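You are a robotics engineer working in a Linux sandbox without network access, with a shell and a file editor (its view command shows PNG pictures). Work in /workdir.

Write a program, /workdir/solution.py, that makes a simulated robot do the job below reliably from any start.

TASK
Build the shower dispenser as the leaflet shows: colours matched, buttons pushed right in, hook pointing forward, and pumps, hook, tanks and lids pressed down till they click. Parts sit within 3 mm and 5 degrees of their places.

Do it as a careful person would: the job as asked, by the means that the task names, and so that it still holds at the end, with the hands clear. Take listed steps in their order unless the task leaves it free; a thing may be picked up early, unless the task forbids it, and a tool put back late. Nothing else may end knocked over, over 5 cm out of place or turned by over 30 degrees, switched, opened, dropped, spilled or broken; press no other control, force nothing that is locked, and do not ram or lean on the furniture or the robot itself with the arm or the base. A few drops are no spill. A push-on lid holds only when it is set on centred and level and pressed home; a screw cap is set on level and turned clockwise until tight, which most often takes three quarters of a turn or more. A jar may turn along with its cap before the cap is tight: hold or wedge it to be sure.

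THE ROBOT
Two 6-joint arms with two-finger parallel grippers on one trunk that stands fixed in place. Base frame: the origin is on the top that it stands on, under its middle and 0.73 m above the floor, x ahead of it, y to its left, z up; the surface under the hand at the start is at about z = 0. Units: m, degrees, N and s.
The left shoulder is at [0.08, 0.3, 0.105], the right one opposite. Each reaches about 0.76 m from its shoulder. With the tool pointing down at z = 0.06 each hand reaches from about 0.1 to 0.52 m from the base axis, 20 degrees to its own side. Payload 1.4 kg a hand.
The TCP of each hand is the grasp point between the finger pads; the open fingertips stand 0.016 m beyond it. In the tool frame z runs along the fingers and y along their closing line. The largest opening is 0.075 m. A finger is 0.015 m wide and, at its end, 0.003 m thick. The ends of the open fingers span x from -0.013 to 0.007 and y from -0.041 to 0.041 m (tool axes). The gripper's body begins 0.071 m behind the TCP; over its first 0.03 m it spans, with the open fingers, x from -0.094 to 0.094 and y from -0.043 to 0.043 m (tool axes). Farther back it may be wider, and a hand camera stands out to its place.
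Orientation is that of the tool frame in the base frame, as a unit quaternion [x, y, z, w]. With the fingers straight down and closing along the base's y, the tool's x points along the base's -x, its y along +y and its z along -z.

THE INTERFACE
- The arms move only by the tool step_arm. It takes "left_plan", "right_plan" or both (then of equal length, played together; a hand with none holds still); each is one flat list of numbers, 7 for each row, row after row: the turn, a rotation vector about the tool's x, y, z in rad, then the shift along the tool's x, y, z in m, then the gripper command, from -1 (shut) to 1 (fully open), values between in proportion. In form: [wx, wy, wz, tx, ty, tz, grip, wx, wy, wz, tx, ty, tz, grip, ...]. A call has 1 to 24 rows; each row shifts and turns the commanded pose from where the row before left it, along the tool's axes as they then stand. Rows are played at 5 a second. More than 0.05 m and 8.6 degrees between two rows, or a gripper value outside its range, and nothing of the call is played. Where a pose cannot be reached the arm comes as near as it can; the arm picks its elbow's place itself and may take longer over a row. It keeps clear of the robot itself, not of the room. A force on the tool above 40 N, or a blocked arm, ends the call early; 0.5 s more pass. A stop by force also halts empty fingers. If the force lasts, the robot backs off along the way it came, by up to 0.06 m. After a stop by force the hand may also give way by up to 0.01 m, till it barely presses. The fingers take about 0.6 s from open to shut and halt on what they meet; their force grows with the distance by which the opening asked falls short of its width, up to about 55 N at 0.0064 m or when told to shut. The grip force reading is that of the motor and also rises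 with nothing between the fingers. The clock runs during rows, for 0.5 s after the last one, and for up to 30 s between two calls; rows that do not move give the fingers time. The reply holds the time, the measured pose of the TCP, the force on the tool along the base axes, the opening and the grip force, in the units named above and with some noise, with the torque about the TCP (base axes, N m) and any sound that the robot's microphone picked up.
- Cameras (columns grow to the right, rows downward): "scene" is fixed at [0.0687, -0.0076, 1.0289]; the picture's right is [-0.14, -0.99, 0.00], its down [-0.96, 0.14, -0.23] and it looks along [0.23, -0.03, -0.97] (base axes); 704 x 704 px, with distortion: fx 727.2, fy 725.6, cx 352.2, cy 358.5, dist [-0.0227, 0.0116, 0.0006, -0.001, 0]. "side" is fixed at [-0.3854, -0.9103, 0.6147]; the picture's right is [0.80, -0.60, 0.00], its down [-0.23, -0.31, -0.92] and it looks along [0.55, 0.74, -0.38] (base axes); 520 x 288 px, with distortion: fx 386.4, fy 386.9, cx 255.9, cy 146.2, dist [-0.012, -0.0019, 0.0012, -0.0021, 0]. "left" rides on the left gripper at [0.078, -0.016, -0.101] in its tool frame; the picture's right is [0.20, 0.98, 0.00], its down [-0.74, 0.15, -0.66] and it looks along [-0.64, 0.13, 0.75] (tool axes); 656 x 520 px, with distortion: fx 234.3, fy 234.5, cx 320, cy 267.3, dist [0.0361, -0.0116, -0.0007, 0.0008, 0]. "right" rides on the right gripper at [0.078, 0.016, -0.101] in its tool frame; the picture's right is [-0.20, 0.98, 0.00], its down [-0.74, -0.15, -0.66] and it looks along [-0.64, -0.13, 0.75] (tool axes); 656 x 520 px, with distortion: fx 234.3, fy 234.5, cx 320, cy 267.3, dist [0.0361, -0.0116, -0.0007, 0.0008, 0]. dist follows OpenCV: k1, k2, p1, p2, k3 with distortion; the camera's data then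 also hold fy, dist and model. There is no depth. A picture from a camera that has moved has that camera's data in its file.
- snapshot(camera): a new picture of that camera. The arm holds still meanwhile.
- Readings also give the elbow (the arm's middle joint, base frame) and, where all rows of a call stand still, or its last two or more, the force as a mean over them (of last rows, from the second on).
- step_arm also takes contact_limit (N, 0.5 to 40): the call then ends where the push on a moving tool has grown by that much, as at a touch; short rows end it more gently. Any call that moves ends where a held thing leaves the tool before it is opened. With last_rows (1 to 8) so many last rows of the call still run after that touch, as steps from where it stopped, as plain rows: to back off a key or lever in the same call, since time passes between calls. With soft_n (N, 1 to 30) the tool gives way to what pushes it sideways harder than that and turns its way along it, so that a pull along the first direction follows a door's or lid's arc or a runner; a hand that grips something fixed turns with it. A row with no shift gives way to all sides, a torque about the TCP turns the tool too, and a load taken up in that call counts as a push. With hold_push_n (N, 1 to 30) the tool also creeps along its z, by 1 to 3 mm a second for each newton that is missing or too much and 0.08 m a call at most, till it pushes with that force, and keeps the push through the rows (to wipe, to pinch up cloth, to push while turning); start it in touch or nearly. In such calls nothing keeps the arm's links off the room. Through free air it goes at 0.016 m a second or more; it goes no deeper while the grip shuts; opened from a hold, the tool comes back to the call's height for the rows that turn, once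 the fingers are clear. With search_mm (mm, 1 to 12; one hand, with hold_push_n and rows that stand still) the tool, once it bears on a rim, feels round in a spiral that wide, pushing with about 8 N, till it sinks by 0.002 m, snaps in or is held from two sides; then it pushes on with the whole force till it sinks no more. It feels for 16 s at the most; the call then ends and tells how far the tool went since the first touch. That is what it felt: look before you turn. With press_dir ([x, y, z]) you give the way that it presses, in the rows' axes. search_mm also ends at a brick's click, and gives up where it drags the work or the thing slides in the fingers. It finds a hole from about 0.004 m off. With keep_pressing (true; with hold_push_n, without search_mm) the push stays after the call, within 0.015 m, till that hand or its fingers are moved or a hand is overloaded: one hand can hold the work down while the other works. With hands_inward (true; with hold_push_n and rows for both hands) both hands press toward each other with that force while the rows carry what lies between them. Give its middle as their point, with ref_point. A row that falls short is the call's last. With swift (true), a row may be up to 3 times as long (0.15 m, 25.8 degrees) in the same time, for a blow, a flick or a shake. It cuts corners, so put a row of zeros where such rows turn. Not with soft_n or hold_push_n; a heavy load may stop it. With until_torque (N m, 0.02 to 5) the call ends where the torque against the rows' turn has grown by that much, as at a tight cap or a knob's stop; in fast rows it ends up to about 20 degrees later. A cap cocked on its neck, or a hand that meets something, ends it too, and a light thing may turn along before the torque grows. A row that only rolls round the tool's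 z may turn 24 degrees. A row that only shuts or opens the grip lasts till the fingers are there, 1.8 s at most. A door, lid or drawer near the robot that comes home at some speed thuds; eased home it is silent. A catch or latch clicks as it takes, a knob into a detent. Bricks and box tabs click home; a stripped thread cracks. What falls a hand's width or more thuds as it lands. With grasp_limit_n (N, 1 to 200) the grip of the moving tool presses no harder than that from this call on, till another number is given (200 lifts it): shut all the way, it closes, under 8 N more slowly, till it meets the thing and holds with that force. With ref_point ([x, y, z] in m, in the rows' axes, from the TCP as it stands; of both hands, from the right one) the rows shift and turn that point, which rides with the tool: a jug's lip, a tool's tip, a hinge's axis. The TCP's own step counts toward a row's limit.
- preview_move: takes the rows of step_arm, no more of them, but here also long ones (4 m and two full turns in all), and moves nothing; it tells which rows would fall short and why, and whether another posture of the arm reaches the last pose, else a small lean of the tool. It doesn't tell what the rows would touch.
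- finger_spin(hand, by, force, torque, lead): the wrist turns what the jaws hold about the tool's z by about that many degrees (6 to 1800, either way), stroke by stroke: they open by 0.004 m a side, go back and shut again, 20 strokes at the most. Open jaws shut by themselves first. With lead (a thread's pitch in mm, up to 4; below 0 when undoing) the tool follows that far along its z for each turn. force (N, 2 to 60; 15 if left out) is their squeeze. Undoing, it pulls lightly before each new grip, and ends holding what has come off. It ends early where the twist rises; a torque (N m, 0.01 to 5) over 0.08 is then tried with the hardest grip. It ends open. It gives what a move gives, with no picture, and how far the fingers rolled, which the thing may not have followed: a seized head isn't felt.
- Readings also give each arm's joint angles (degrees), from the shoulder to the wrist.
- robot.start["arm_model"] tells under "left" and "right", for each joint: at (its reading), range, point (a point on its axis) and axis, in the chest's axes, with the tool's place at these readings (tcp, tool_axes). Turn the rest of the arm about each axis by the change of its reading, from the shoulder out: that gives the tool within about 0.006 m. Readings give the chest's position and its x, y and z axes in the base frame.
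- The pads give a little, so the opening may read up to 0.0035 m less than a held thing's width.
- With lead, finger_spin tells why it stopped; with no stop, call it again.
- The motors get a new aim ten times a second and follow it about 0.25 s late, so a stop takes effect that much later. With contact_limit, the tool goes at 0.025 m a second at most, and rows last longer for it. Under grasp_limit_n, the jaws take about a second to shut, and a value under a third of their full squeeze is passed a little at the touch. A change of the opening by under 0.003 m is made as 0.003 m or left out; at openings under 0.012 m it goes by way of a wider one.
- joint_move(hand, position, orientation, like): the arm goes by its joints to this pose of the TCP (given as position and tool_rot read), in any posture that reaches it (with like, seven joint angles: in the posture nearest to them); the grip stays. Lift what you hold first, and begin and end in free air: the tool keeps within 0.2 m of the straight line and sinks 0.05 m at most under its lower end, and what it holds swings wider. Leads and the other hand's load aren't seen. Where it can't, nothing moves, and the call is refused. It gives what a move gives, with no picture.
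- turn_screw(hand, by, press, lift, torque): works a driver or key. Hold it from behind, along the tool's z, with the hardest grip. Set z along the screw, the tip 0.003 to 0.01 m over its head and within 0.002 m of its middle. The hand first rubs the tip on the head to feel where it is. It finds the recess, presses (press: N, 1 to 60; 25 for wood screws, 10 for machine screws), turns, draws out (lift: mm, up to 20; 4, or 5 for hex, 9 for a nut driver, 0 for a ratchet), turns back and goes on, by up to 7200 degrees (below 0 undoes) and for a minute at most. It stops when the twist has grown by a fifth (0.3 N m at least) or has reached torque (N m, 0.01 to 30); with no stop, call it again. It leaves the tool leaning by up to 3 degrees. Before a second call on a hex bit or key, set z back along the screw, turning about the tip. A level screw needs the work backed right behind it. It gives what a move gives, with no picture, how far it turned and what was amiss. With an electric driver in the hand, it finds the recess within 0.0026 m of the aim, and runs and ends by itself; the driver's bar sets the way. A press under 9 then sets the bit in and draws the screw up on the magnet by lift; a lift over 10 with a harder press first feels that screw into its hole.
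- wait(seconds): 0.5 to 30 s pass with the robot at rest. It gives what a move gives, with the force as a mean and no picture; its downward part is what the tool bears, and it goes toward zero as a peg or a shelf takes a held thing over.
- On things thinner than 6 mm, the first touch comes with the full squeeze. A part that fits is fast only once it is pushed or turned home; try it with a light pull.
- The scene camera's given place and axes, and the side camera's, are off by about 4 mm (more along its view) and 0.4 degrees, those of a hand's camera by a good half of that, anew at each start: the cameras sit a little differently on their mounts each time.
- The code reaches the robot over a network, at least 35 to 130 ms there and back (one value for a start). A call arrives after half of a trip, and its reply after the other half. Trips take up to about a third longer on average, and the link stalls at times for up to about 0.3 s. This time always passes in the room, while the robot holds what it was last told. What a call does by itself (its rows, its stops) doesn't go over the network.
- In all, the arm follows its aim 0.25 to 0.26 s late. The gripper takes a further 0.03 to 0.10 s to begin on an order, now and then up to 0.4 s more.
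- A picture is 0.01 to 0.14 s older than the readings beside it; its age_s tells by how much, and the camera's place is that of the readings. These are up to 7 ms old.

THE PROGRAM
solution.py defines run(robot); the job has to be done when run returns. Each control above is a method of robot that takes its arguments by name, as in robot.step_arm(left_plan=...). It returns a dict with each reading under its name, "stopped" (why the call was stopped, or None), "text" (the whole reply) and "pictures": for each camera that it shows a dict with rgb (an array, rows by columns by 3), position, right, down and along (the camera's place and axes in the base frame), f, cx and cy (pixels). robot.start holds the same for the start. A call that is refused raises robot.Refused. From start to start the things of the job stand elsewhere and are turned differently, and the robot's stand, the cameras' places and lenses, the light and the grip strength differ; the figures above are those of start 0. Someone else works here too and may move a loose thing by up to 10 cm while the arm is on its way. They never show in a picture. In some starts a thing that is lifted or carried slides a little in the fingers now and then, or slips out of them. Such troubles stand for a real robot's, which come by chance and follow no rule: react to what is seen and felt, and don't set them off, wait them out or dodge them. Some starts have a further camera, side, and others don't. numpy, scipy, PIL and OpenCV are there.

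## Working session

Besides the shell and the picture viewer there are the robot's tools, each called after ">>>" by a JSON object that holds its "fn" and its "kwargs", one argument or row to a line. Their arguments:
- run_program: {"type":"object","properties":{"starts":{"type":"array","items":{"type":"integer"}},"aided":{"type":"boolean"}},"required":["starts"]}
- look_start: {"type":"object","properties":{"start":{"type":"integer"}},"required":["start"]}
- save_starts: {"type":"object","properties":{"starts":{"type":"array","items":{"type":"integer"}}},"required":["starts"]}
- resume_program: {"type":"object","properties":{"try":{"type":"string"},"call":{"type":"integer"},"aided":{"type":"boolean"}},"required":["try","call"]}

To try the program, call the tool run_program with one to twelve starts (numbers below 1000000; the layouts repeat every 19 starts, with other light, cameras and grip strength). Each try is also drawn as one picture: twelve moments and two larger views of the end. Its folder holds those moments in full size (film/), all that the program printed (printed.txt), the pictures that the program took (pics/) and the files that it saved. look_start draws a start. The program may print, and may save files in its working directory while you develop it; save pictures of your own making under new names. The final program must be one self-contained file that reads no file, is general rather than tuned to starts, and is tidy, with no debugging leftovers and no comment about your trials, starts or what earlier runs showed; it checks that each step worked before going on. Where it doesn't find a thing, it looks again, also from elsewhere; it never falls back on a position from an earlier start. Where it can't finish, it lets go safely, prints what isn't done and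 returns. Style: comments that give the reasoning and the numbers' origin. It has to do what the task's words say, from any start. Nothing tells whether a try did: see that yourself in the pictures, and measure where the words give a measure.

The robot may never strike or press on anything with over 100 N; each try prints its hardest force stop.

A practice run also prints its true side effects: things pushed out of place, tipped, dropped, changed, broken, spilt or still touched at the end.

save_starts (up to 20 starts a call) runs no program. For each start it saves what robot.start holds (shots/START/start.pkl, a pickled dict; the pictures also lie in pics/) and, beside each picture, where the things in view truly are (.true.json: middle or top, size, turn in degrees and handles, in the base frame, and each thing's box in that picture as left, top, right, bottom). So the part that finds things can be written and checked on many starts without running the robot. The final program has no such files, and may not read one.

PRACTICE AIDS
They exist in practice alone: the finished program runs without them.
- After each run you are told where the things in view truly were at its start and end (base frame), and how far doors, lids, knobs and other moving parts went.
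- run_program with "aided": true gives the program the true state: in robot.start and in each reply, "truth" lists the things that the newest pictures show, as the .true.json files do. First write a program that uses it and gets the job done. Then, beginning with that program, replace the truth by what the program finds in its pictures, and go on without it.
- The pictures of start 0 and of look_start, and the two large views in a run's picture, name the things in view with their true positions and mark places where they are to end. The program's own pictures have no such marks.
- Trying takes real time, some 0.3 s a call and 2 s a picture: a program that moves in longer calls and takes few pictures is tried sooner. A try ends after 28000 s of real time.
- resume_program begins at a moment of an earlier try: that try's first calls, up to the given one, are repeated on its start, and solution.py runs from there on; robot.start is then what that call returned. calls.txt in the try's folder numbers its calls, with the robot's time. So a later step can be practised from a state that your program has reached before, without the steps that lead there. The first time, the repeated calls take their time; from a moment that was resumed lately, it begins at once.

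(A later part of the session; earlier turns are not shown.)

```bash
cd /workdir; ls -la . src dev; wc -l src/*
```

```text
.:
total 160
drwxr-xr-x  9 agent agent   4096 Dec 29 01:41 .
drwxr-xr-x 22 root  root    4096 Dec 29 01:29 ..
drwxr-xr-x  3 agent agent   4096 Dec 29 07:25 dev
drwxr-xr-x  2 agent agent   4096 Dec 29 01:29 pics
drwxr-xr-x 73 agent agent   4096 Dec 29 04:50 runs
drwxr-xr-x 21 agent agent   4096 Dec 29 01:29 shots
-rw-r--r--  1 agent agent 116664 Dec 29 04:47 solution.py
drwxr-xr-x  2 agent agent   4096 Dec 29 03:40 src
drwxr-xr-x  3 agent agent   4096 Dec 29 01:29 start0
drwxr-xr-x  3 agent agent   4096 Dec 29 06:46 v

dev:
total 155660
drwxr-xr-x 3 agent agent     4096 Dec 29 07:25 .
drwxr-xr-x 9 agent agent     4096 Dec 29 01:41 ..
drwxr-xr-x 2 agent agent     4096 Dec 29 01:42 __pycache__
-rw-r--r-- 1 agent agent      423 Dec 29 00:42 bodyt.py
-rw-r--r-- 1 agent agent      336 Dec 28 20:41 build.py
-rw-r--r-- 1 agent agent    46655 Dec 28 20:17 cal1.pkl
-rw-r--r-- 1 agent agent    46655 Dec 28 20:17 cal14.pkl
-rw-r--r-- 1 agent agent    46655 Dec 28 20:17 cal6.pkl
-rw-r--r-- 1 agent agent      834 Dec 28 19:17 cam0.py
-rw-r--r-- 1 agent agent     2390 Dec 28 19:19 cams.pkl
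-rw-r--r-- 1 agent agent     3126 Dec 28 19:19 cams2.pkl
-rw-r--r-- 1 agent agent     4820 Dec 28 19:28 cams3.pkl
-rw-r--r-- 1 agent agent   459540 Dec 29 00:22 coll.pkl
-rw-r--r-- 1 agent agent      415 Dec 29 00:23 collp.pkl
-rw-r--r-- 1 agent agent  1937906 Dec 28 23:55 colours.pkl
-rw-r--r-- 1 agent agent     1682 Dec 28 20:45 det.py
-rw-r--r-- 1 agent agent     7054 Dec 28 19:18 fit0.py
-rw-r--r-- 1 agent agent     4363 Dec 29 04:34 ghost.py
-rw-r--r-- 1 agent agent     2386 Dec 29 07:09 hands.py
-rw-r--r-- 1 agent agent  7392970 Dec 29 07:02 hands_button.pkl
-rw-r--r-- 1 agent agent 29105381 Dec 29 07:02 hands_hook.pkl
-rw-r--r-- 1 agent agent  5592777 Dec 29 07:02 hands_lid.pkl
-rw-r--r-- 1 agent agent  9556981 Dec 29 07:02 hands_pump.pkl
-rw-r--r-- 1 agent agent 10298457 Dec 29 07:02 hands_tank.pkl
-rw-r--r-- 1 agent agent 28099159 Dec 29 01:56 hookv.pkl
-rw-r--r-- 1 agent agent      501 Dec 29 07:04 hshow.py
-rw-r--r-- 1 agent agent     5339 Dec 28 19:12 kin0.py
-rw-r--r-- 1 agent agent     1798 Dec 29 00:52 lint.py
-rw-r--r-- 1 agent agent     1253 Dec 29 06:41 load.py
-rw-r--r-- 1 agent agent     1419 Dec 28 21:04 looks.py
-rw-r--r-- 1 agent agent     1815 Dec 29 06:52 mkhands.py
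-rw-r--r-- 1 agent agent      826 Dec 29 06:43 mkscenes.py
-rw-r--r-- 1 agent agent     1258 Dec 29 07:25 mkseats.py
-rw-r--r-- 1 agent agent      424 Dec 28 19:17 mont.py
-rw-r--r-- 1 agent agent     3325 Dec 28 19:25 mounts.pkl
-rw-r--r-- 1 agent agent      979 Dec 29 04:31 moved.py
-rw-r--r-- 1 agent agent     2264 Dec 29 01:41 rec.py
-rw-r--r-- 1 agent agent      515 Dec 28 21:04 replay.py
-rw-r--r-- 1 agent agent     2906 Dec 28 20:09 rob1.py
-rw-r--r-- 1 agent agent 51899025 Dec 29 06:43 scenes.pkl
-rw-r--r-- 1 agent agent     1513 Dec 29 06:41 scenes.py
-rw-r--r-- 1 agent agent 14430335 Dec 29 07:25 seats.pkl
-rw-r--r-- 1 agent agent      737 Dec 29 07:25 seats.py
-rw-r--r-- 1 agent agent      926 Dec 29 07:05 slides.py
-rw-r--r-- 1 agent agent     1757 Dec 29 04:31 stats.py
-rw-r--r-- 1 agent agent      163 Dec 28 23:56 sub.py
-rw-r--r-- 1 agent agent      668 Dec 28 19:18 t1.py
-rw-r--r-- 1 agent agent      843 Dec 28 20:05 t10.py
-rw-r--r-- 1 agent agent      817 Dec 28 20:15 t11.py
-rw-r--r-- 1 agent agent      399 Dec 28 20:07 t12.py
-rw-r--r-- 1 agent agent      611 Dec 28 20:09 t13.py
-rw-r--r-- 1 agent agent     1864 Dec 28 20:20 t14.py
-rw-r--r-- 1 agent agent     1603 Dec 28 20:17 t15.py
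-rw-r--r-- 1 agent agent     3257 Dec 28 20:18 t16.py
-rw-r--r-- 1 agent agent     1174 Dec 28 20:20 t17.py
-rw-r--r-- 1 agent agent      879 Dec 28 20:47 t18.py
-rw-r--r-- 1 agent agent      998 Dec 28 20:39 t19.py
-rw-r--r-- 1 agent agent     1804 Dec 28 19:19 t2.py
-rw-r--r-- 1 agent agent     1123 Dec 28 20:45 t20.py
-rw-r--r-- 1 agent agent     1805 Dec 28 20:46 t21.py
-rw-r--r-- 1 agent agent      282 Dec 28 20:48 t22.py
-rw-r--r-- 1 agent agent     1815 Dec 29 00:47 t23.py
-rw-r--r-- 1 agent agent      578 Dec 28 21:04 t24.py
-rw-r--r-- 1 agent agent     1502 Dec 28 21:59 t25.py
-rw-r--r-- 1 agent agent     1971 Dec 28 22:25 t26.py
-rw-r--r-- 1 agent agent      960 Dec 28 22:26 t27.py
-rw-r--r-- 1 agent agent      700 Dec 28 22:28 t28.py
-rw-r--r-- 1 agent agent     1184 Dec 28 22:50 t29.py
-rw-r--r-- 1 agent agent     1126 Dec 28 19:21 t3.py
-rw-r--r-- 1 agent agent      404 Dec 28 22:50 t30.py
-rw-r--r-- 1 agent agent     1043 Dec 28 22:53 t31.py
-rw-r--r-- 1 agent agent     2438 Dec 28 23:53 t32.py
-rw-r--r-- 1 agent agent      803 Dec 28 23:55 t33.py
-rw-r--r-- 1 agent agent     1465 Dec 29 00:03 t34.py
-rw-r--r-- 1 agent agent     1570 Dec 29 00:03 t35.py
-rw-r--r-- 1 agent agent     1399 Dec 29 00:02 t36.py
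-rw-r--r-- 1 agent agent     1276 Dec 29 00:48 t37.py
-rw-r--r-- 1 agent agent      807 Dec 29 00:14 t38.py
-rw-r--r-- 1 agent agent      799 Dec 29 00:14 t39.py
-rw-r--r-- 1 agent agent      930 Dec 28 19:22 t4.py
-rw-r--r-- 1 agent agent      754 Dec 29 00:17 t40.py
-rw-r--r-- 1 agent agent     1558 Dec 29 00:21 t41.py
-rw-r--r-- 1 agent agent     1862 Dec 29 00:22 t42.py
-rw-r--r-- 1 agent agent      464 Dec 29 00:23 t43.py
-rw-r--r-- 1 agent agent     1355 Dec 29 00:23 t44.py
-rw-r--r-- 1 agent agent     1006 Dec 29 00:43 t45.py
-rw-r--r-- 1 agent agent      799 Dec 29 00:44 t46.py
-rw-r--r-- 1 agent agent      652 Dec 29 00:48 t47.py
-rw-r--r-- 1 agent agent     1533 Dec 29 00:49 t48.py
-rw-r--r-- 1 agent agent      308 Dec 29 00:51 t49.py
-rw-r--r-- 1 agent agent     3363 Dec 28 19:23 t5.py
-rw-r--r-- 1 agent agent     1351 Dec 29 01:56 t50.py
-rw-r--r-- 1 agent agent     1179 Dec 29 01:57 t51.py
-rw-r--r-- 1 agent agent      997 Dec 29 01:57 t52.py
-rw-r--r-- 1 agent agent      746 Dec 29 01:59 t53.py
-rw-r--r-- 1 agent agent     2127 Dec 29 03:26 t54.py
-rw-r--r-- 1 agent agent     1909 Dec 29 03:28 t55.py
-rw-r--r-- 1 agent agent      984 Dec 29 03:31 t56.py
-rw-r--r-- 1 agent agent      943 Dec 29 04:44 t57.py
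-rw-r--r-- 1 agent agent      706 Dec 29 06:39 t58.py
-rw-r--r-- 1 agent agent     1107 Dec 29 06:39 t59.py
-rw-r--r-- 1 agent agent     3260 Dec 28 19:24 t5b.py
-rw-r--r-- 1 agent agent     1693 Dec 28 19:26 t6.py
-rw-r--r-- 1 agent agent     1422 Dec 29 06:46 t60.py
-rw-r--r-- 1 agent agent     1004 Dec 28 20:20 t7.py
-rw-r--r-- 1 agent agent      882 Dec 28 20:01 t8.py
-rw-r--r-- 1 agent agent     2541 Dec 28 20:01 t9.py
-rwxr-xr-x 1 agent agent      397 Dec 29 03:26 tr.sh
-rw-r--r-- 1 agent agent     6242 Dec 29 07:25 trace.py
-rw-r--r-- 1 agent agent      341 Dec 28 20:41 x1.py
-rw-r--r-- 1 agent agent     2094 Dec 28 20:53 x2.py
-rw-r--r-- 1 agent agent     2861 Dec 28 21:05 x3.py
-rw-r--r-- 1 agent agent     2472 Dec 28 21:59 x4.py
-rw-r--r-- 1 agent agent      566 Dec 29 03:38 x5.py
-rw-r--r-- 1 agent agent     1250 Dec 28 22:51 x6.py
-rw-r--r-- 1 agent agent     1486 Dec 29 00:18 x7.py
-rw-r--r-- 1 agent agent     1172 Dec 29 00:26 x8.py
-rw-r--r-- 1 agent agent      762 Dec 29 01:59 x9.py

src:
total 136
drwxr-xr-x 2 agent agent  4096 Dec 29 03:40 .
drwxr-xr-x 9 agent agent  4096 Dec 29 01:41 ..
-rw-r--r-- 1 agent agent  6385 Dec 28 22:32 a_geometry.py
-rw-r--r-- 1 agent agent  9485 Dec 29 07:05 b_shapes.py
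-rw-r--r-- 1 agent agent 15089 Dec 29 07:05 c_vision.py
-rw-r--r-- 1 agent agent  4870 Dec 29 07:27 d_space.py
-rw-r--r-- 1 agent agent  6866 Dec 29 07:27 e_kit.py
-rw-r--r-- 1 agent agent 15685 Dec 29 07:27 f_bench.py
-rw-r--r-- 1 agent agent 12224 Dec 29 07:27 g_arm.py
-rw-r--r-- 1 agent agent 12506 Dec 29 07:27 h_plan.py
-rw-r--r-- 1 agent agent 29276 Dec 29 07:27 i_job.py
   164 src/a_geometry.py
   202 src/b_shapes.py
   271 src/c_vision.py
   103 src/d_space.py
   115 src/e_kit.py
   267 src/f_bench.py
   244 src/g_arm.py
   214 src/h_plan.py
   580 src/i_job.py
  2160 total
```

```bash
cd /workdir; cat src/h_plan.py src/e_kit.py src/d_space.py
```

```text
# --------------------------------------------------------------------------
# Planning: which hand takes a part how, and whether it is set down on the way.
# --------------------------------------------------------------------------

OPENING = 7 * MM  # the least by which the fingers open beyond a part
REGRASP = 1.5     # the cost of setting a part down; a plain, roomy grasp costs about 0.3
FIRM, LIGHT = 36, 6  # N, as commanded: for most catches, and for a button, which only slides
BEHIND = ([0, -100, 0], [150, 110, 100])  # of the body: a part that toppled there would be hard to take
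TIPS = block([-7, -3, 16], [6, 3, 16]) * MM  # corners of the shut fingers' end


def effort(arm, tools, path, gap, boxes):
    """What it costs to take each tool pose through shifts (steps x poses x 3); inf if it can't be."""
    q = arm.solve(shift(path) @ tools)
    margin, cost = limit_gap(q).min(0), np.full(len(tools), np.inf)
    ok = margin > 2 * DEG
    if ok.any():
        gaps = arm.gaps(q[:, ok], np.broadcast_to(gap, ok.shape)[ok], boxes + arm.neighbour).min(0)
        # The ground's height is surer than the places of things, so it may come nearer.
        ground, things = gaps[:, :2].min(1), gaps[:, 2:].min(1)
        lean = np.arccos(np.clip(-tools[ok, 2, 2], -1, 1))
        failed = length(q[:, ok, None] - arm.shunned).min(0)
        # The robot itself may stop a hand 1.5 cm before it would touch its own arm.
        total = (2 * np.exp(-margin[ok] / (6 * DEG)) + 0.6 * (lean / (60 * DEG)) ** 2
                 + 1.5 * np.exp(-abs(ground) / (2 * MM)) + 3 * np.exp(-abs(things) / (3 * MM))
                 + 3 * np.exp(-abs(gaps[:, -1]) / (12 * MM)) + 2 * np.exp(-failed / (20 * DEG)).sum(1))
        cost[ok] = np.where(np.minimum(ground, things) > 0.3 * MM, total, np.inf)
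    return cost


def slanted(way):
    """The body stands loose in its jig. A push on a button that slants down by over
    11 degrees passes under the jig's back lip, and does not tip the body over it."""
    return unit(way - 0.27 * Z)


def nearby(boxes, point):
    """The ground, and the boxes that a hand at this point, or its arm, could touch."""
    gaps = box_gaps(point[None], 0, boxes)
    return [one for k, (one, gap) in enumerate(zip(boxes, gaps))
            if k < 2 or gap < 0.16 or box_corners(*one)[:, 2].max() > 0.09]


class Station:
    """A pose in which a part is taken up or let go: on the ground, or part way into a seat."""

    def __init__(self, kind, pose, boxes, entry=None):
        self.kind, self.seat, self.pose = kind, None, pose
        self.out, self.lead = Z, np.zeros((0, 3))
        self.ahead = 0  # the cost of using it, and of what is still to come after it
        if entry is not None:
            self.seat, self.out, self.ahead = pose, -pose[:3, :3] @ kind.way, 2 * entry
            self.depth, lead = kind.entries[entry]
            self.pose = shift(self.out * (kind.travel - self.depth)) @ pose
            self.lead = self.out * self.depth + lead @ pose[:3, :3].T
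        self.boxes = nearby(boxes, pose[:3, 3])

    def clear(self, tools):
        """How far a tool must draw back for its fingertips to be 25 mm clear of the part."""
        top = max((box_corners(self.pose @ pose, half) @ self.out).max() for pose, half in self.kind.boxes)
        return np.maximum(top - (carry(tools, TIPS) @ self.out).min(-1) + 25 * MM, 35 * MM)

    def options(self, arm, grasps, widths):
        """Tool poses and their costs, for each grasp and each twin of the part's pose."""
        tools = self.pose @ self.kind.twins @ grasps[:, None]
        # No finger gets under a part, so the fingers close within 20 degrees of level.
        some = (abs(tools[..., 2, 1]) < 0.35) & (tools[..., 2, 2] < 0.1)
        cost = np.full(some.shape, np.inf)
        if some.any():
            back = np.linspace(0, self.clear(tools[some]), 4)[..., None] * self.out
            path = np.vstack([back, self.lead[:, None] + 0 * back[:1]])
            gap = np.broadcast_to(widths[:, None] + OPENING, some.shape)[some]
            cost[some] = effort(arm, tools[some], path, gap, self.boxes)
        if self.seat is not None:
            # A camera is least sure along its line of sight, so that should run the way in.
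            sight = unit((tools @ arm.mount)[..., :3, 3] - self.pose[:3, 3])
            cost += (between(sight, self.out) / (60 * DEG)) ** 2 * 2.2 * MM / self.kind.slack
            ray = self.pose[:3, 3] + sight[..., None, :] * np.arange(40, 110, 15)[:, None] * MM
            cost += box_gaps(ray, 6 * MM, self.boxes).min(-1) < 0  # and nothing should stand in it
        return tools, cost

    def costs(self, arms):
        """For each arm and each of the kind's grasps."""
        return np.array([self.options(arm, self.kind.grasps, self.kind.widths)[1].min(1) for arm in arms])

    def opening(self, arm, tool, width):
        """The gap that leaves the fingers as much room inside as outside, up to 12 mm."""
        q = arm.solve(shift(np.linspace(0, self.clear(tool), 4)[:, None] * self.out) @ tool)
        gaps = np.minimum(width + np.arange(OPENING, 25 * MM, MM), FULL_GAP)
        outside = arm.gaps(q[:, None] + np.zeros((len(gaps), 6)), gaps, self.boxes)
        sound = outside[..., :2].min((0, 2)) > outside[:, 0, :2].min() - 0.5 * MM
        return gaps[(np.minimum(outside[..., 2:].min((0, 2)), (gaps - width) / 2) * sound).argmax()]


class Plan:
    """The cheapest ways for a part to its seat, straight or by free places on the board.

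    Given boxes to keep free, the part is only to be laid aside, anywhere outside them.
    Given another part to ignore, the plan is for when that one has gone.
    """

    def __init__(self, bench, arms, part, keep_free=None, ignore=None):
        self.bench, self.arms, self.part, self.kind = bench, arms, part, part.kind
        self.boxes, self.stages = bench.obstacles(part, ignore), []
        self.keep_free, self.without = keep_free, (part, ignore)
        if keep_free is None:
            self.goals = [Station(self.kind, seat, self.boxes, entry) for seat in bench.seats(part)
                          for entry in range(len(self.kind.entries))]
        else:
            self.goals = list(self.places(keep_free, 0))
        # For each arm and grasp, the cost from holding the part to having it at a goal.
        self.held = np.full((len(arms), len(self.kind.grasps)), np.inf)
        for goal in self.goals:
            self.held = np.minimum(self.held, goal.costs(arms) + goal.ahead)

    def places(self, keep_free, most):
        """Stations at eight roomy spots on the board. Near the body, a hand's place is surest."""
        boxes, balls = self.boxes[2:] + keep_free + [box(*BEHIND, self.bench.body)], self.kind.balls
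        grid = np.mgrid[-110:125:10, -320:350:10, 20:21].reshape(3, -1).T
        edge = np.minimum(grid - BOARD[0], BOARD[1] - grid)[:, :2].min(1) * MM
        spots = carry(self.bench.body, grid * MM)
        room = np.minimum(box_gaps(spots[:, None], 0, boxes).min(-1), edge + 20 * MM)
        room = np.minimum(room, 0.07) - 0.03 * length(grid) * MM
        for _ in range(8):
            spot, remote = spots[room.argmax()], length(grid[room.argmax()]) / 330
            room[length(spots - spot) < 0.09] = -1
            for rest, period, unusual in (one for one in self.kind.rests if one[2] <= most):
                for pose in shift([*spot[:2], BOARD_TOP * MM]) @ self.kind.lying(rest, period, 30):
                    middles = carry(pose, balls[:, :3])
                    if self.bench.height(middles).all() and box_gaps(middles, balls[:, 3], boxes).min() > 8 * MM:
                        station = Station(self.kind, pose, self.boxes)
                        station.ahead = remote ** 2 + unusual
                        yield station

    def widen(self):
        """Also allow for setting the part down, up to three times."""
        if self.stages:
            return
        self.stages = list(self.places([], 10))
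        costs = np.array([stage.costs(self.arms) for stage in self.stages]).reshape(-1, *self.held.shape)
        own = REGRASP + np.array([stage.ahead for stage in self.stages])
        for _ in range(3):
            ahead = own + (costs + self.kind.costs + self.held).min((1, 2))
            self.held = np.minimum(self.held, (costs + ahead[:, None, None]).min(0, initial=np.inf))
        for stage, cost in zip(self.stages, ahead):
            stage.ahead = cost

    def pick(self, near=None):
        """The best way to take the part: cost, arm, tool pose, grasp number and station."""
        here = Station(self.kind, self.part.pose, self.bench.obstacles(*self.without))
        tools, costs = (np.array(column) for column in zip(*[
            here.options(arm, self.kind.grasps, self.kind.widths) for arm in self.arms]))
        if near is not None:  # a hand that is there already is worth something
            turn = apart(near.tool(), tools[self.arms.index(near)])[1]
            costs[self.arms.index(near)] -= 0.6 * (turn < 15 * DEG)
        if (costs.min(2) + self.held).min() > REGRASP + 1:
            self.widen()
        costs = costs + (self.kind.costs + self.held)[..., None]
        best = np.unravel_index(costs.argmin(), costs.shape)
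        return costs[best], self.arms[best[0]], tools[best], best[1], here

    def place(self, arm):
        """The station that the part goes to, as it truly lies in the hand; at worst, back."""
        for _ in range(2):
            stations = self.goals + self.stages
            costs = np.array([station.options(arm, arm.grasp[None], np.array([arm.width]))[1][0]
                              + min(station.ahead, 50) for station in stations])
            if np.isfinite(costs).any():
                number, twin = np.unravel_index(costs.argmin(), costs.shape)
                arm.grasp = self.kind.twins[twin] @ arm.grasp
                return stations[number]
            self.widen()
        return Station(self.kind, arm.taken_at @ inverse(arm.grasp), self.boxes)


class Push:
    """The best pose of an arm at the end of pushing a part home, and the point that pushes."""

    def __init__(self, arm, kind, seat, boxes):
        self.arm, self.way = arm, seat[:3, :3] @ kind.way
        self.width = 2 * kind.half[0] if kind is TANK else 0
        if self.width:  # a tank is open above, so it is pushed by its walls
            tools = (seat @ kind.twins[:, None] @ kind.grasps).reshape(-1, 4, 4)
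            tools = tools[(tools[:, 2, 2] < -0.5) & (tools[:, 2, 3] > seat[2, 3] + 15 * MM)]
            spot, self.gap = seat[:3, 3], self.width + OPENING
            self.rise = (spot[2] + kind.half[2] - tools[:, 2, 3].min()) + 30 * MM
        else:
            yaw, lean, roll = np.mgrid[0:360:20, 0:75:5, 0:360:30].reshape(3, -1) * DEG
            tools = about(Z, yaw) @ about(Y, np.pi - lean) @ about(Z, roll - yaw)
            tools = tools[between(tools[:, :3, 2], self.way) < (88 if kind is BUTTON else 58) * DEG]
            spot, self.gap = carry(seat, -kind.nose[None])[0], 0
            self.rise = kind.travel - kind.entries[-1][0] + 25 * MM
            # The corner or edge of the tips that leads is put on the spot.
            corners = carry(tools, TIPS)
            depth = corners @ self.way
            weight = np.exp((depth - depth.max(1, keepdims=True)) / (0.7 * MM))
            leading = (corners * weight[..., None]).sum(1) / weight.sum(1, keepdims=True)
            tools = shift(spot - leading - self.way * (depth.max(1) - leading @ self.way)[:, None]) @ tools
            balls = carry(inverse(seat) @ tools, hand_points(0))  # nothing else may touch first
            tools = tools[box_gaps(balls, HAND_BALLS[:, 3], kind.boxes).min(1) > -MM]
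        slant = between(tools[:, :3, 2], self.way)
        path = np.linspace(-self.rise, 0, 4)[:, None, None] * self.way + np.zeros((len(tools), 3))
        cost = effort(arm, tools, path, self.gap, nearby(boxes, spot)) + (slant / (60 * DEG)) ** 2
        points, ok = carry(inverse(tools), spot[None])[:, 0], np.isfinite(cost)
        if ok.any():
            q = arm.solve(tools[ok])
            lead = leads(q + arm.offset, points[ok], slanted(self.way) * (LIGHT if kind is BUTTON else FIRM))
            cost[ok] += 2 * (abs(lead).max(1) / MOST_LEAD) ** 3 + 3 * (limit_gap(q + lead) < 0)
        self.cost, self.tool, self.point = cost.min(), tools[cost.argmin()], points[cost.argmin()]

    def before(self, distance):
        return shift(-distance * self.way) @ self.tool


# --------------------------------------------------------------------------
# The kit: how each kind of part can lie, can be held, and goes in.
# --------------------------------------------------------------------------

PAD = 10 * MM  # the spot of the pads that is put on a part, along the tool's z
UPRIGHT, ON_BACK, UPSIDE_DOWN = about(Y, np.array([0, 90, 180]) * DEG)
ON_LEFT, ON_RIGHT = about(X, np.array([-90, 90]) * DEG)
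FLIPS = spin(np.pi * np.array([0 * X, X, Y, Z]))  # the turns after which a box fills the same room


class Kind:
    """Lengths are given in mm, and turns in degrees.

    boxes:  corners of the boxes that the part fills, its main one first
    twins:  the turns that leave it the same
    rests:  how it can lie, each with the turn about z after which that repeats, and a cost
            for being set down so: none for the usual ways, much for those that it only falls in
    grips:  closing axis, point between the pads, and a cost for being less good
    seat:   its middle when home, in the body's frame, with y counted from its column
    way:    the direction in which it goes in
    travel: how far it goes in
    entries: the ways to put it in, the best first: how much of its travel it goes in
            the fingers, and the points by which it comes, counted back from the mouth
    stays:  how far it must be in to stay when it is let go
    slack:  how far beside its seat the play and the chamfers still guide it in
    """

    def __init__(self, name, shape, boxes, twins, rests, grips, seat, way, travel, entries, stays, slack):
        self.name, self.shape, self.twins, self.rests = name, shape, twins, rests
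        self.corners = shape(COLOURS[0]).corners
        self.boxes = [box(*corners) for corners in boxes]
        self.half, self.way = self.boxes[0][1], way
        self.seat, self.travel = np.multiply(seat, MM), travel * MM
        self.stays, self.slack = stays * MM, slack * MM
        self.entries = [(depth * MM, np.multiply(lead, MM)) for depth, lead in entries]
        self.nose = way * (abs(way) @ self.half)  # the middle of the end that goes in first
        self.balls = np.vstack([self.fill(*one) for one in self.boxes])
        holds, known = [], np.zeros((0, 4, 4))
        for axis, point, cost in grips:
            facing = rigid(np.array([np.cross(axis, np.roll(axis, 1)), axis, np.roll(axis, 1)]).T)
            width = 2 * self.half @ abs(axis)
            for angle in np.arange(0, 360, 10) * DEG:
                grasp = shift(np.multiply(point, MM)) @ facing @ about(Y, angle) @ shift(-PAD * Z)
                gaps = box_gaps(carry(grasp, hand_points(width + 2 * MM)), HAND_BALLS[:, 3], self.boxes)
                if gaps.min() > 0.5 * MM and (abs(known - grasp).max((1, 2)) > 1e-4).all():
                    holds.append((grasp, width, cost))
                    known = np.vstack([known, twins @ grasp])
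        self.grasps, self.widths, self.costs = (np.array(column) for column in zip(*holds))

    @staticmethod
    def fill(pose, half):
        """Balls that fill a box."""
        count = np.ceil(half / (14 * MM))
        middles = np.array(list(itertools.product(*((2 * np.arange(n) + 1) / n - 1 for n in count))))
        return np.c_[carry(pose, middles * half), np.full(len(middles), 0.85 * length(half / count))]

    def lying(self, rest, period, step):
        """It rests this way at the origin, turned in steps."""
        return shift(-carry(rest, self.corners)[:, 2].min() * Z) @ about(Z, np.arange(0, period, step) * DEG) @ rest


def turns(count):
    return about(Z, np.arange(count) * 2 * np.pi / count)


PUMP = Kind("pump", lambda _: pump_shape(), [([-12, -12, -23], [12, 12, 23])], turns(24),
            rests=[(ON_BACK, 360, 0), (UPRIGHT, 1, 0)],
            grips=[(X, (0, 0, 0), 0), (Z, (0, 0, 0), 0.5), (-Z, (0, 0, 0), 0.5)],
            seat=(HOLE_X, 0, 55), way=-Z, travel=30, entries=[(10, [(0, 0, 25)])], stays=5, slack=2)
BUTTON = Kind("button", button_shape, [([-19, -18, -11], [19, 18, 11])], FLIPS,
              rests=[(UPRIGHT, 180, 0), (ON_BACK, 180, 0.1), (ON_LEFT, 180, 0.1)],
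              grips=[(Y, (-12, 0, 0), 0), (Y, (-14, 0, 5), 0.6), (Y, (-16, 0, 8), 1.5),
                     (X, (0, 0, 0), 0), (Z, (0, 0, 0), 0.1)],
              seat=(-37.5, 0, WINDOW_Z - 0.4), way=X, travel=22, stays=11.5, slack=1.7,
              entries=[(depth, [(-back, 0, 0), (-back, 0, 25)]) for depth, back in ((19, 17), (16, 10), (14, 9))])
HOOK = Kind("hook", lambda _: hook_shape(),
            [([-12, -8, -22], [12, 8, 22]), ([-33, -3, 9], [-12, 3, 15]), ([-37, -3, 9], [-28, 3, 25])],
            turns(1), rests=[(ON_LEFT, 360, 0), (ON_RIGHT, 360, 0), (UPRIGHT, 360, 0), (ON_BACK, 360, 0.1),
                             (about(Y, -58 * DEG), 360, np.inf), (about(Y, 176 * DEG), 360, np.inf)],  # on its wire
            grips=[(way * axis, point, cost) for way in (1, -1) for axis, point, cost in
                   ((Y, (0, 0, 8), 0), (X, (0, 3, -3), 0.1), (X, (0, -3, -3), 0.1), (Z, (2, 0, 0), 0.2))],
            seat=(SLOT[0], SLOT[1], 60), way=-Z, travel=24, entries=[(8, [(0, 0, 25)])], stays=4, slack=1.5)
TANK = Kind("tank", tank_shape, [([-27, -27, -47.5], [27, 27, 47.5])], turns(4),
            rests=[(ON_BACK, 360, 0), (UPRIGHT, 90, 0), (UPSIDE_DOWN, 90, 0.1)],
            grips=[(X, (0, 0, z), cost) for z, cost in ((-28, 0.2), (-8, 0.05), (12, 0), (32, 0.05))],
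            seat=(HOLE_X, 0, DECK + 47.5), way=-Z, travel=16, stays=8, slack=4,
            # The arm may sag by 8 mm on the way, and the tank's edge must pass over the nozzle.
            entries=[(16, [(-12, 0, high), (-65, 0, high + 6)]) for high in (20, 12)])
LID = Kind("lid", lid_shape, [([-27, -27, -9], [27, 27, 9])], turns(4),
           rests=[(UPRIGHT, 90, 0), (UPSIDE_DOWN, 90, np.inf), (ON_BACK, 360, 6)],
           grips=[(X, (0, 0, 6), 0), (X, (0, 0, 0), 1.5)],
           seat=(HOLE_X, 0, DECK + 98), way=-Z, travel=6, entries=[(4, [(0, 0, 22)])], stays=2, slack=2.3)
STEPS = (PUMP, BUTTON, HOOK, TANK, LID)  # the leaflet's order; its step 1 stands in the jig


class Part:
    def __init__(self, kind, colour=None):
        self.kind, self.colour, self.shape = kind, colour, kind.shape(colour)
        self.name = f"{colour} {kind.name}" if colour else kind.name
        self.pose = None     # None while it is held or not found
        self.seat = None     # the seat that it has been put into
        self.home = self.held = self.jolted = False
        self.bias = 0        # how much better a button must look turned by 90 degrees to be believed so
        self.attempts = self.presses = 0

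    def arrive(self):
        self.home, self.pose = True, self.seat

    def boxes(self):
        return [(self.pose @ pose, half) for pose, half in self.kind.boxes]

    def corners(self):
        return carry(self.pose, self.shape.corners)


# --------------------------------------------------------------------------
# Room to move: the arm is a set of balls, and everything else a set of boxes.
# --------------------------------------------------------------------------

def hand_balls():
    """Rows of x, y, z, radius in the tool frame, and which finger carries each ball."""
    rows = []
    # A finger is a wedge. Along its slanting back edge the balls lie close together,
    # or a box's edge would pass between them.
    for k, z in enumerate((14.5, 11, 7, 3, -2, -6, -11, -16, -22, -35, -52)):
        radius = np.interp(z, (-52, -11, 14.5), (25, 7.5, 3.3)) / 2
        back = np.interp(z, (-52, -22, 14.5), (-60, -38, -7))
        rows += [(x, side * radius, z, radius, side) for side in (1, -1)
                 for x in np.linspace(back + radius, 6 - radius, 1 if k in (1, 3, 5, 7) else 3)]
    # The rest is padded by 4 mm or more, as the pose is less sure far from the TCP.
    rows += [(x, y, -80, 21, 0) for x in (-78, -52, -27, -3) for y in (-26, 0, 26)]  # palm
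    rows += [(-44, 0, z, 38, 0) for z in (-115, -145, -175)]                         # roll motor
    rows += [(x, 0, -118, 22, 0) for x in (15, 45)]                                  # camera's stalk
    rows = np.array(rows)
    return rows[:, :4] * MM, rows[:, 4]


HAND_BALLS, FINGER_OF_BALL = hand_balls()
FORE_BALLS = np.array([(0, 0, z, 0.045) for z in (0.1, 0.15, 0.2, 0.25)])
WRIST_BALLS = np.array([(x, 0, WRIST, 0.04) for x in (-0.06, -0.025, 0.01, 0.045)])
CAMERA_RADIUS = 26 * MM
NO_LOAD = np.zeros((0, 4))
LEVER = np.array([0.4, 0.4, 0.35, 0.25, 0.2, 0.1])  # about how far a radian moves the hand


def hand_points(gap):
    return HAND_BALLS[:, :3] + np.multiply.outer(np.multiply.outer(gap / 2, FINGER_OF_BALL), Y)


def box(low, high, frame=np.eye(4)):
    """A box, as its middle's pose and half sizes, from two corners in mm."""
    low, high = np.multiply(low, MM), np.multiply(high, MM)
    return frame @ shift((low + high) / 2), (high - low) / 2


def box_gaps(points, radii, boxes):
    """The least gap between sets of balls (... x n x 3) and each box: ... x boxes."""
    flat = np.ascontiguousarray(points.reshape(-1, 3).T, np.float32)
    back = inverse(np.array([pose for pose, _ in boxes])).astype(np.float32)
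    gaps = []
    for frame, (_, half) in zip(back, boxes):
        out = abs(frame[:3, :3] @ flat + frame[:3, 3:]) - half[:, None].astype(np.float32)
        gap = np.sqrt((np.maximum(out, 0) ** 2).sum(0)) + np.minimum(out.max(0), 0)
        gaps.append((gap.reshape(points.shape[:-1]) - radii).min(-1))
    return np.stack(gaps, -1)


def arm_balls(base, q, gap, load=NO_LOAD):
    """Middles and radii of the balls of a hand, its load, its wrist and its forearm."""
    _, fore, wrist, tool = links(base, q)
    groups = [(tool, hand_points(gap)), (tool, load[:, :3]), (wrist, WRIST_BALLS[:, :3]),
              (fore, FORE_BALLS[:, :3])]
    return (np.concatenate([carry(frame, middles) for frame, middles in groups], -2),
            np.concatenate([HAND_BALLS, load, WRIST_BALLS, FORE_BALLS])[:, 3])


def route(start, goal, room, rng):
    """Joint waypoints from start to goal, or None: a roadmap whose edges are tried lazily.

    room(q) gives the gap to each obstacle.
    """
    def far(a, b):
        return length((a - b) * LEVER)

    ends = np.array([start, goal])
    at_ends, least = room(ends), min(limit_gap(ends).min(), 0)
    at_ends = np.minimum(at_ends, np.maximum(at_ends.min(1, keepdims=True), 10 * MM)) - 2 * MM

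    def free(q):
        # 25 mm cover the sag and the corners that the lagging arm cuts. The ends may
        # have less, and from there the room must grow.
        need = (at_ends + 0.12 * far(q[:, None], ends)[..., None]).min(1)
        return (room(q) >= np.minimum(need, 25 * MM)).all(1) & (limit_gap(q) >= least)

    if free(np.linspace(start, goal, int(far(start, goal) / 0.012) + 2)).all():
        return ends
    share = np.clip(rng.uniform(-0.3, 1.3, (500, 1)), 0, 1)
    noise = rng.normal([0, -0.6, -0.3, 0.3, 0, 0], 0.6, (500, 6)) * rng.uniform(0.1, 0.9, (500, 1))
    nodes = np.clip(start + share * (goal - start) + noise, LOWEST + 3 * DEG, HIGHEST - 3 * DEG)
    nodes = np.vstack([ends, nodes[free(nodes)][:120]])
    cost, tried = far(nodes[:, None], nodes) + 0.03, set()
    for _ in range(600):
        before = dijkstra(cost, indices=0, return_predecessors=True)[1]
        chain = [1]
        while chain[0] > 0:
            chain.insert(0, before[chain[0]])
        if chain[0] < 0:
            break
        for a, b in sorted(set(zip(chain, chain[1:])) - tried):
            tried.add((a, b))
            if not free(np.linspace(nodes[a], nodes[b], int(cost[a, b] / 0.012))).all():
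                cost[a, b] = cost[b, a] = np.inf
                break
        else:
            return nodes[chain]
    return None
```

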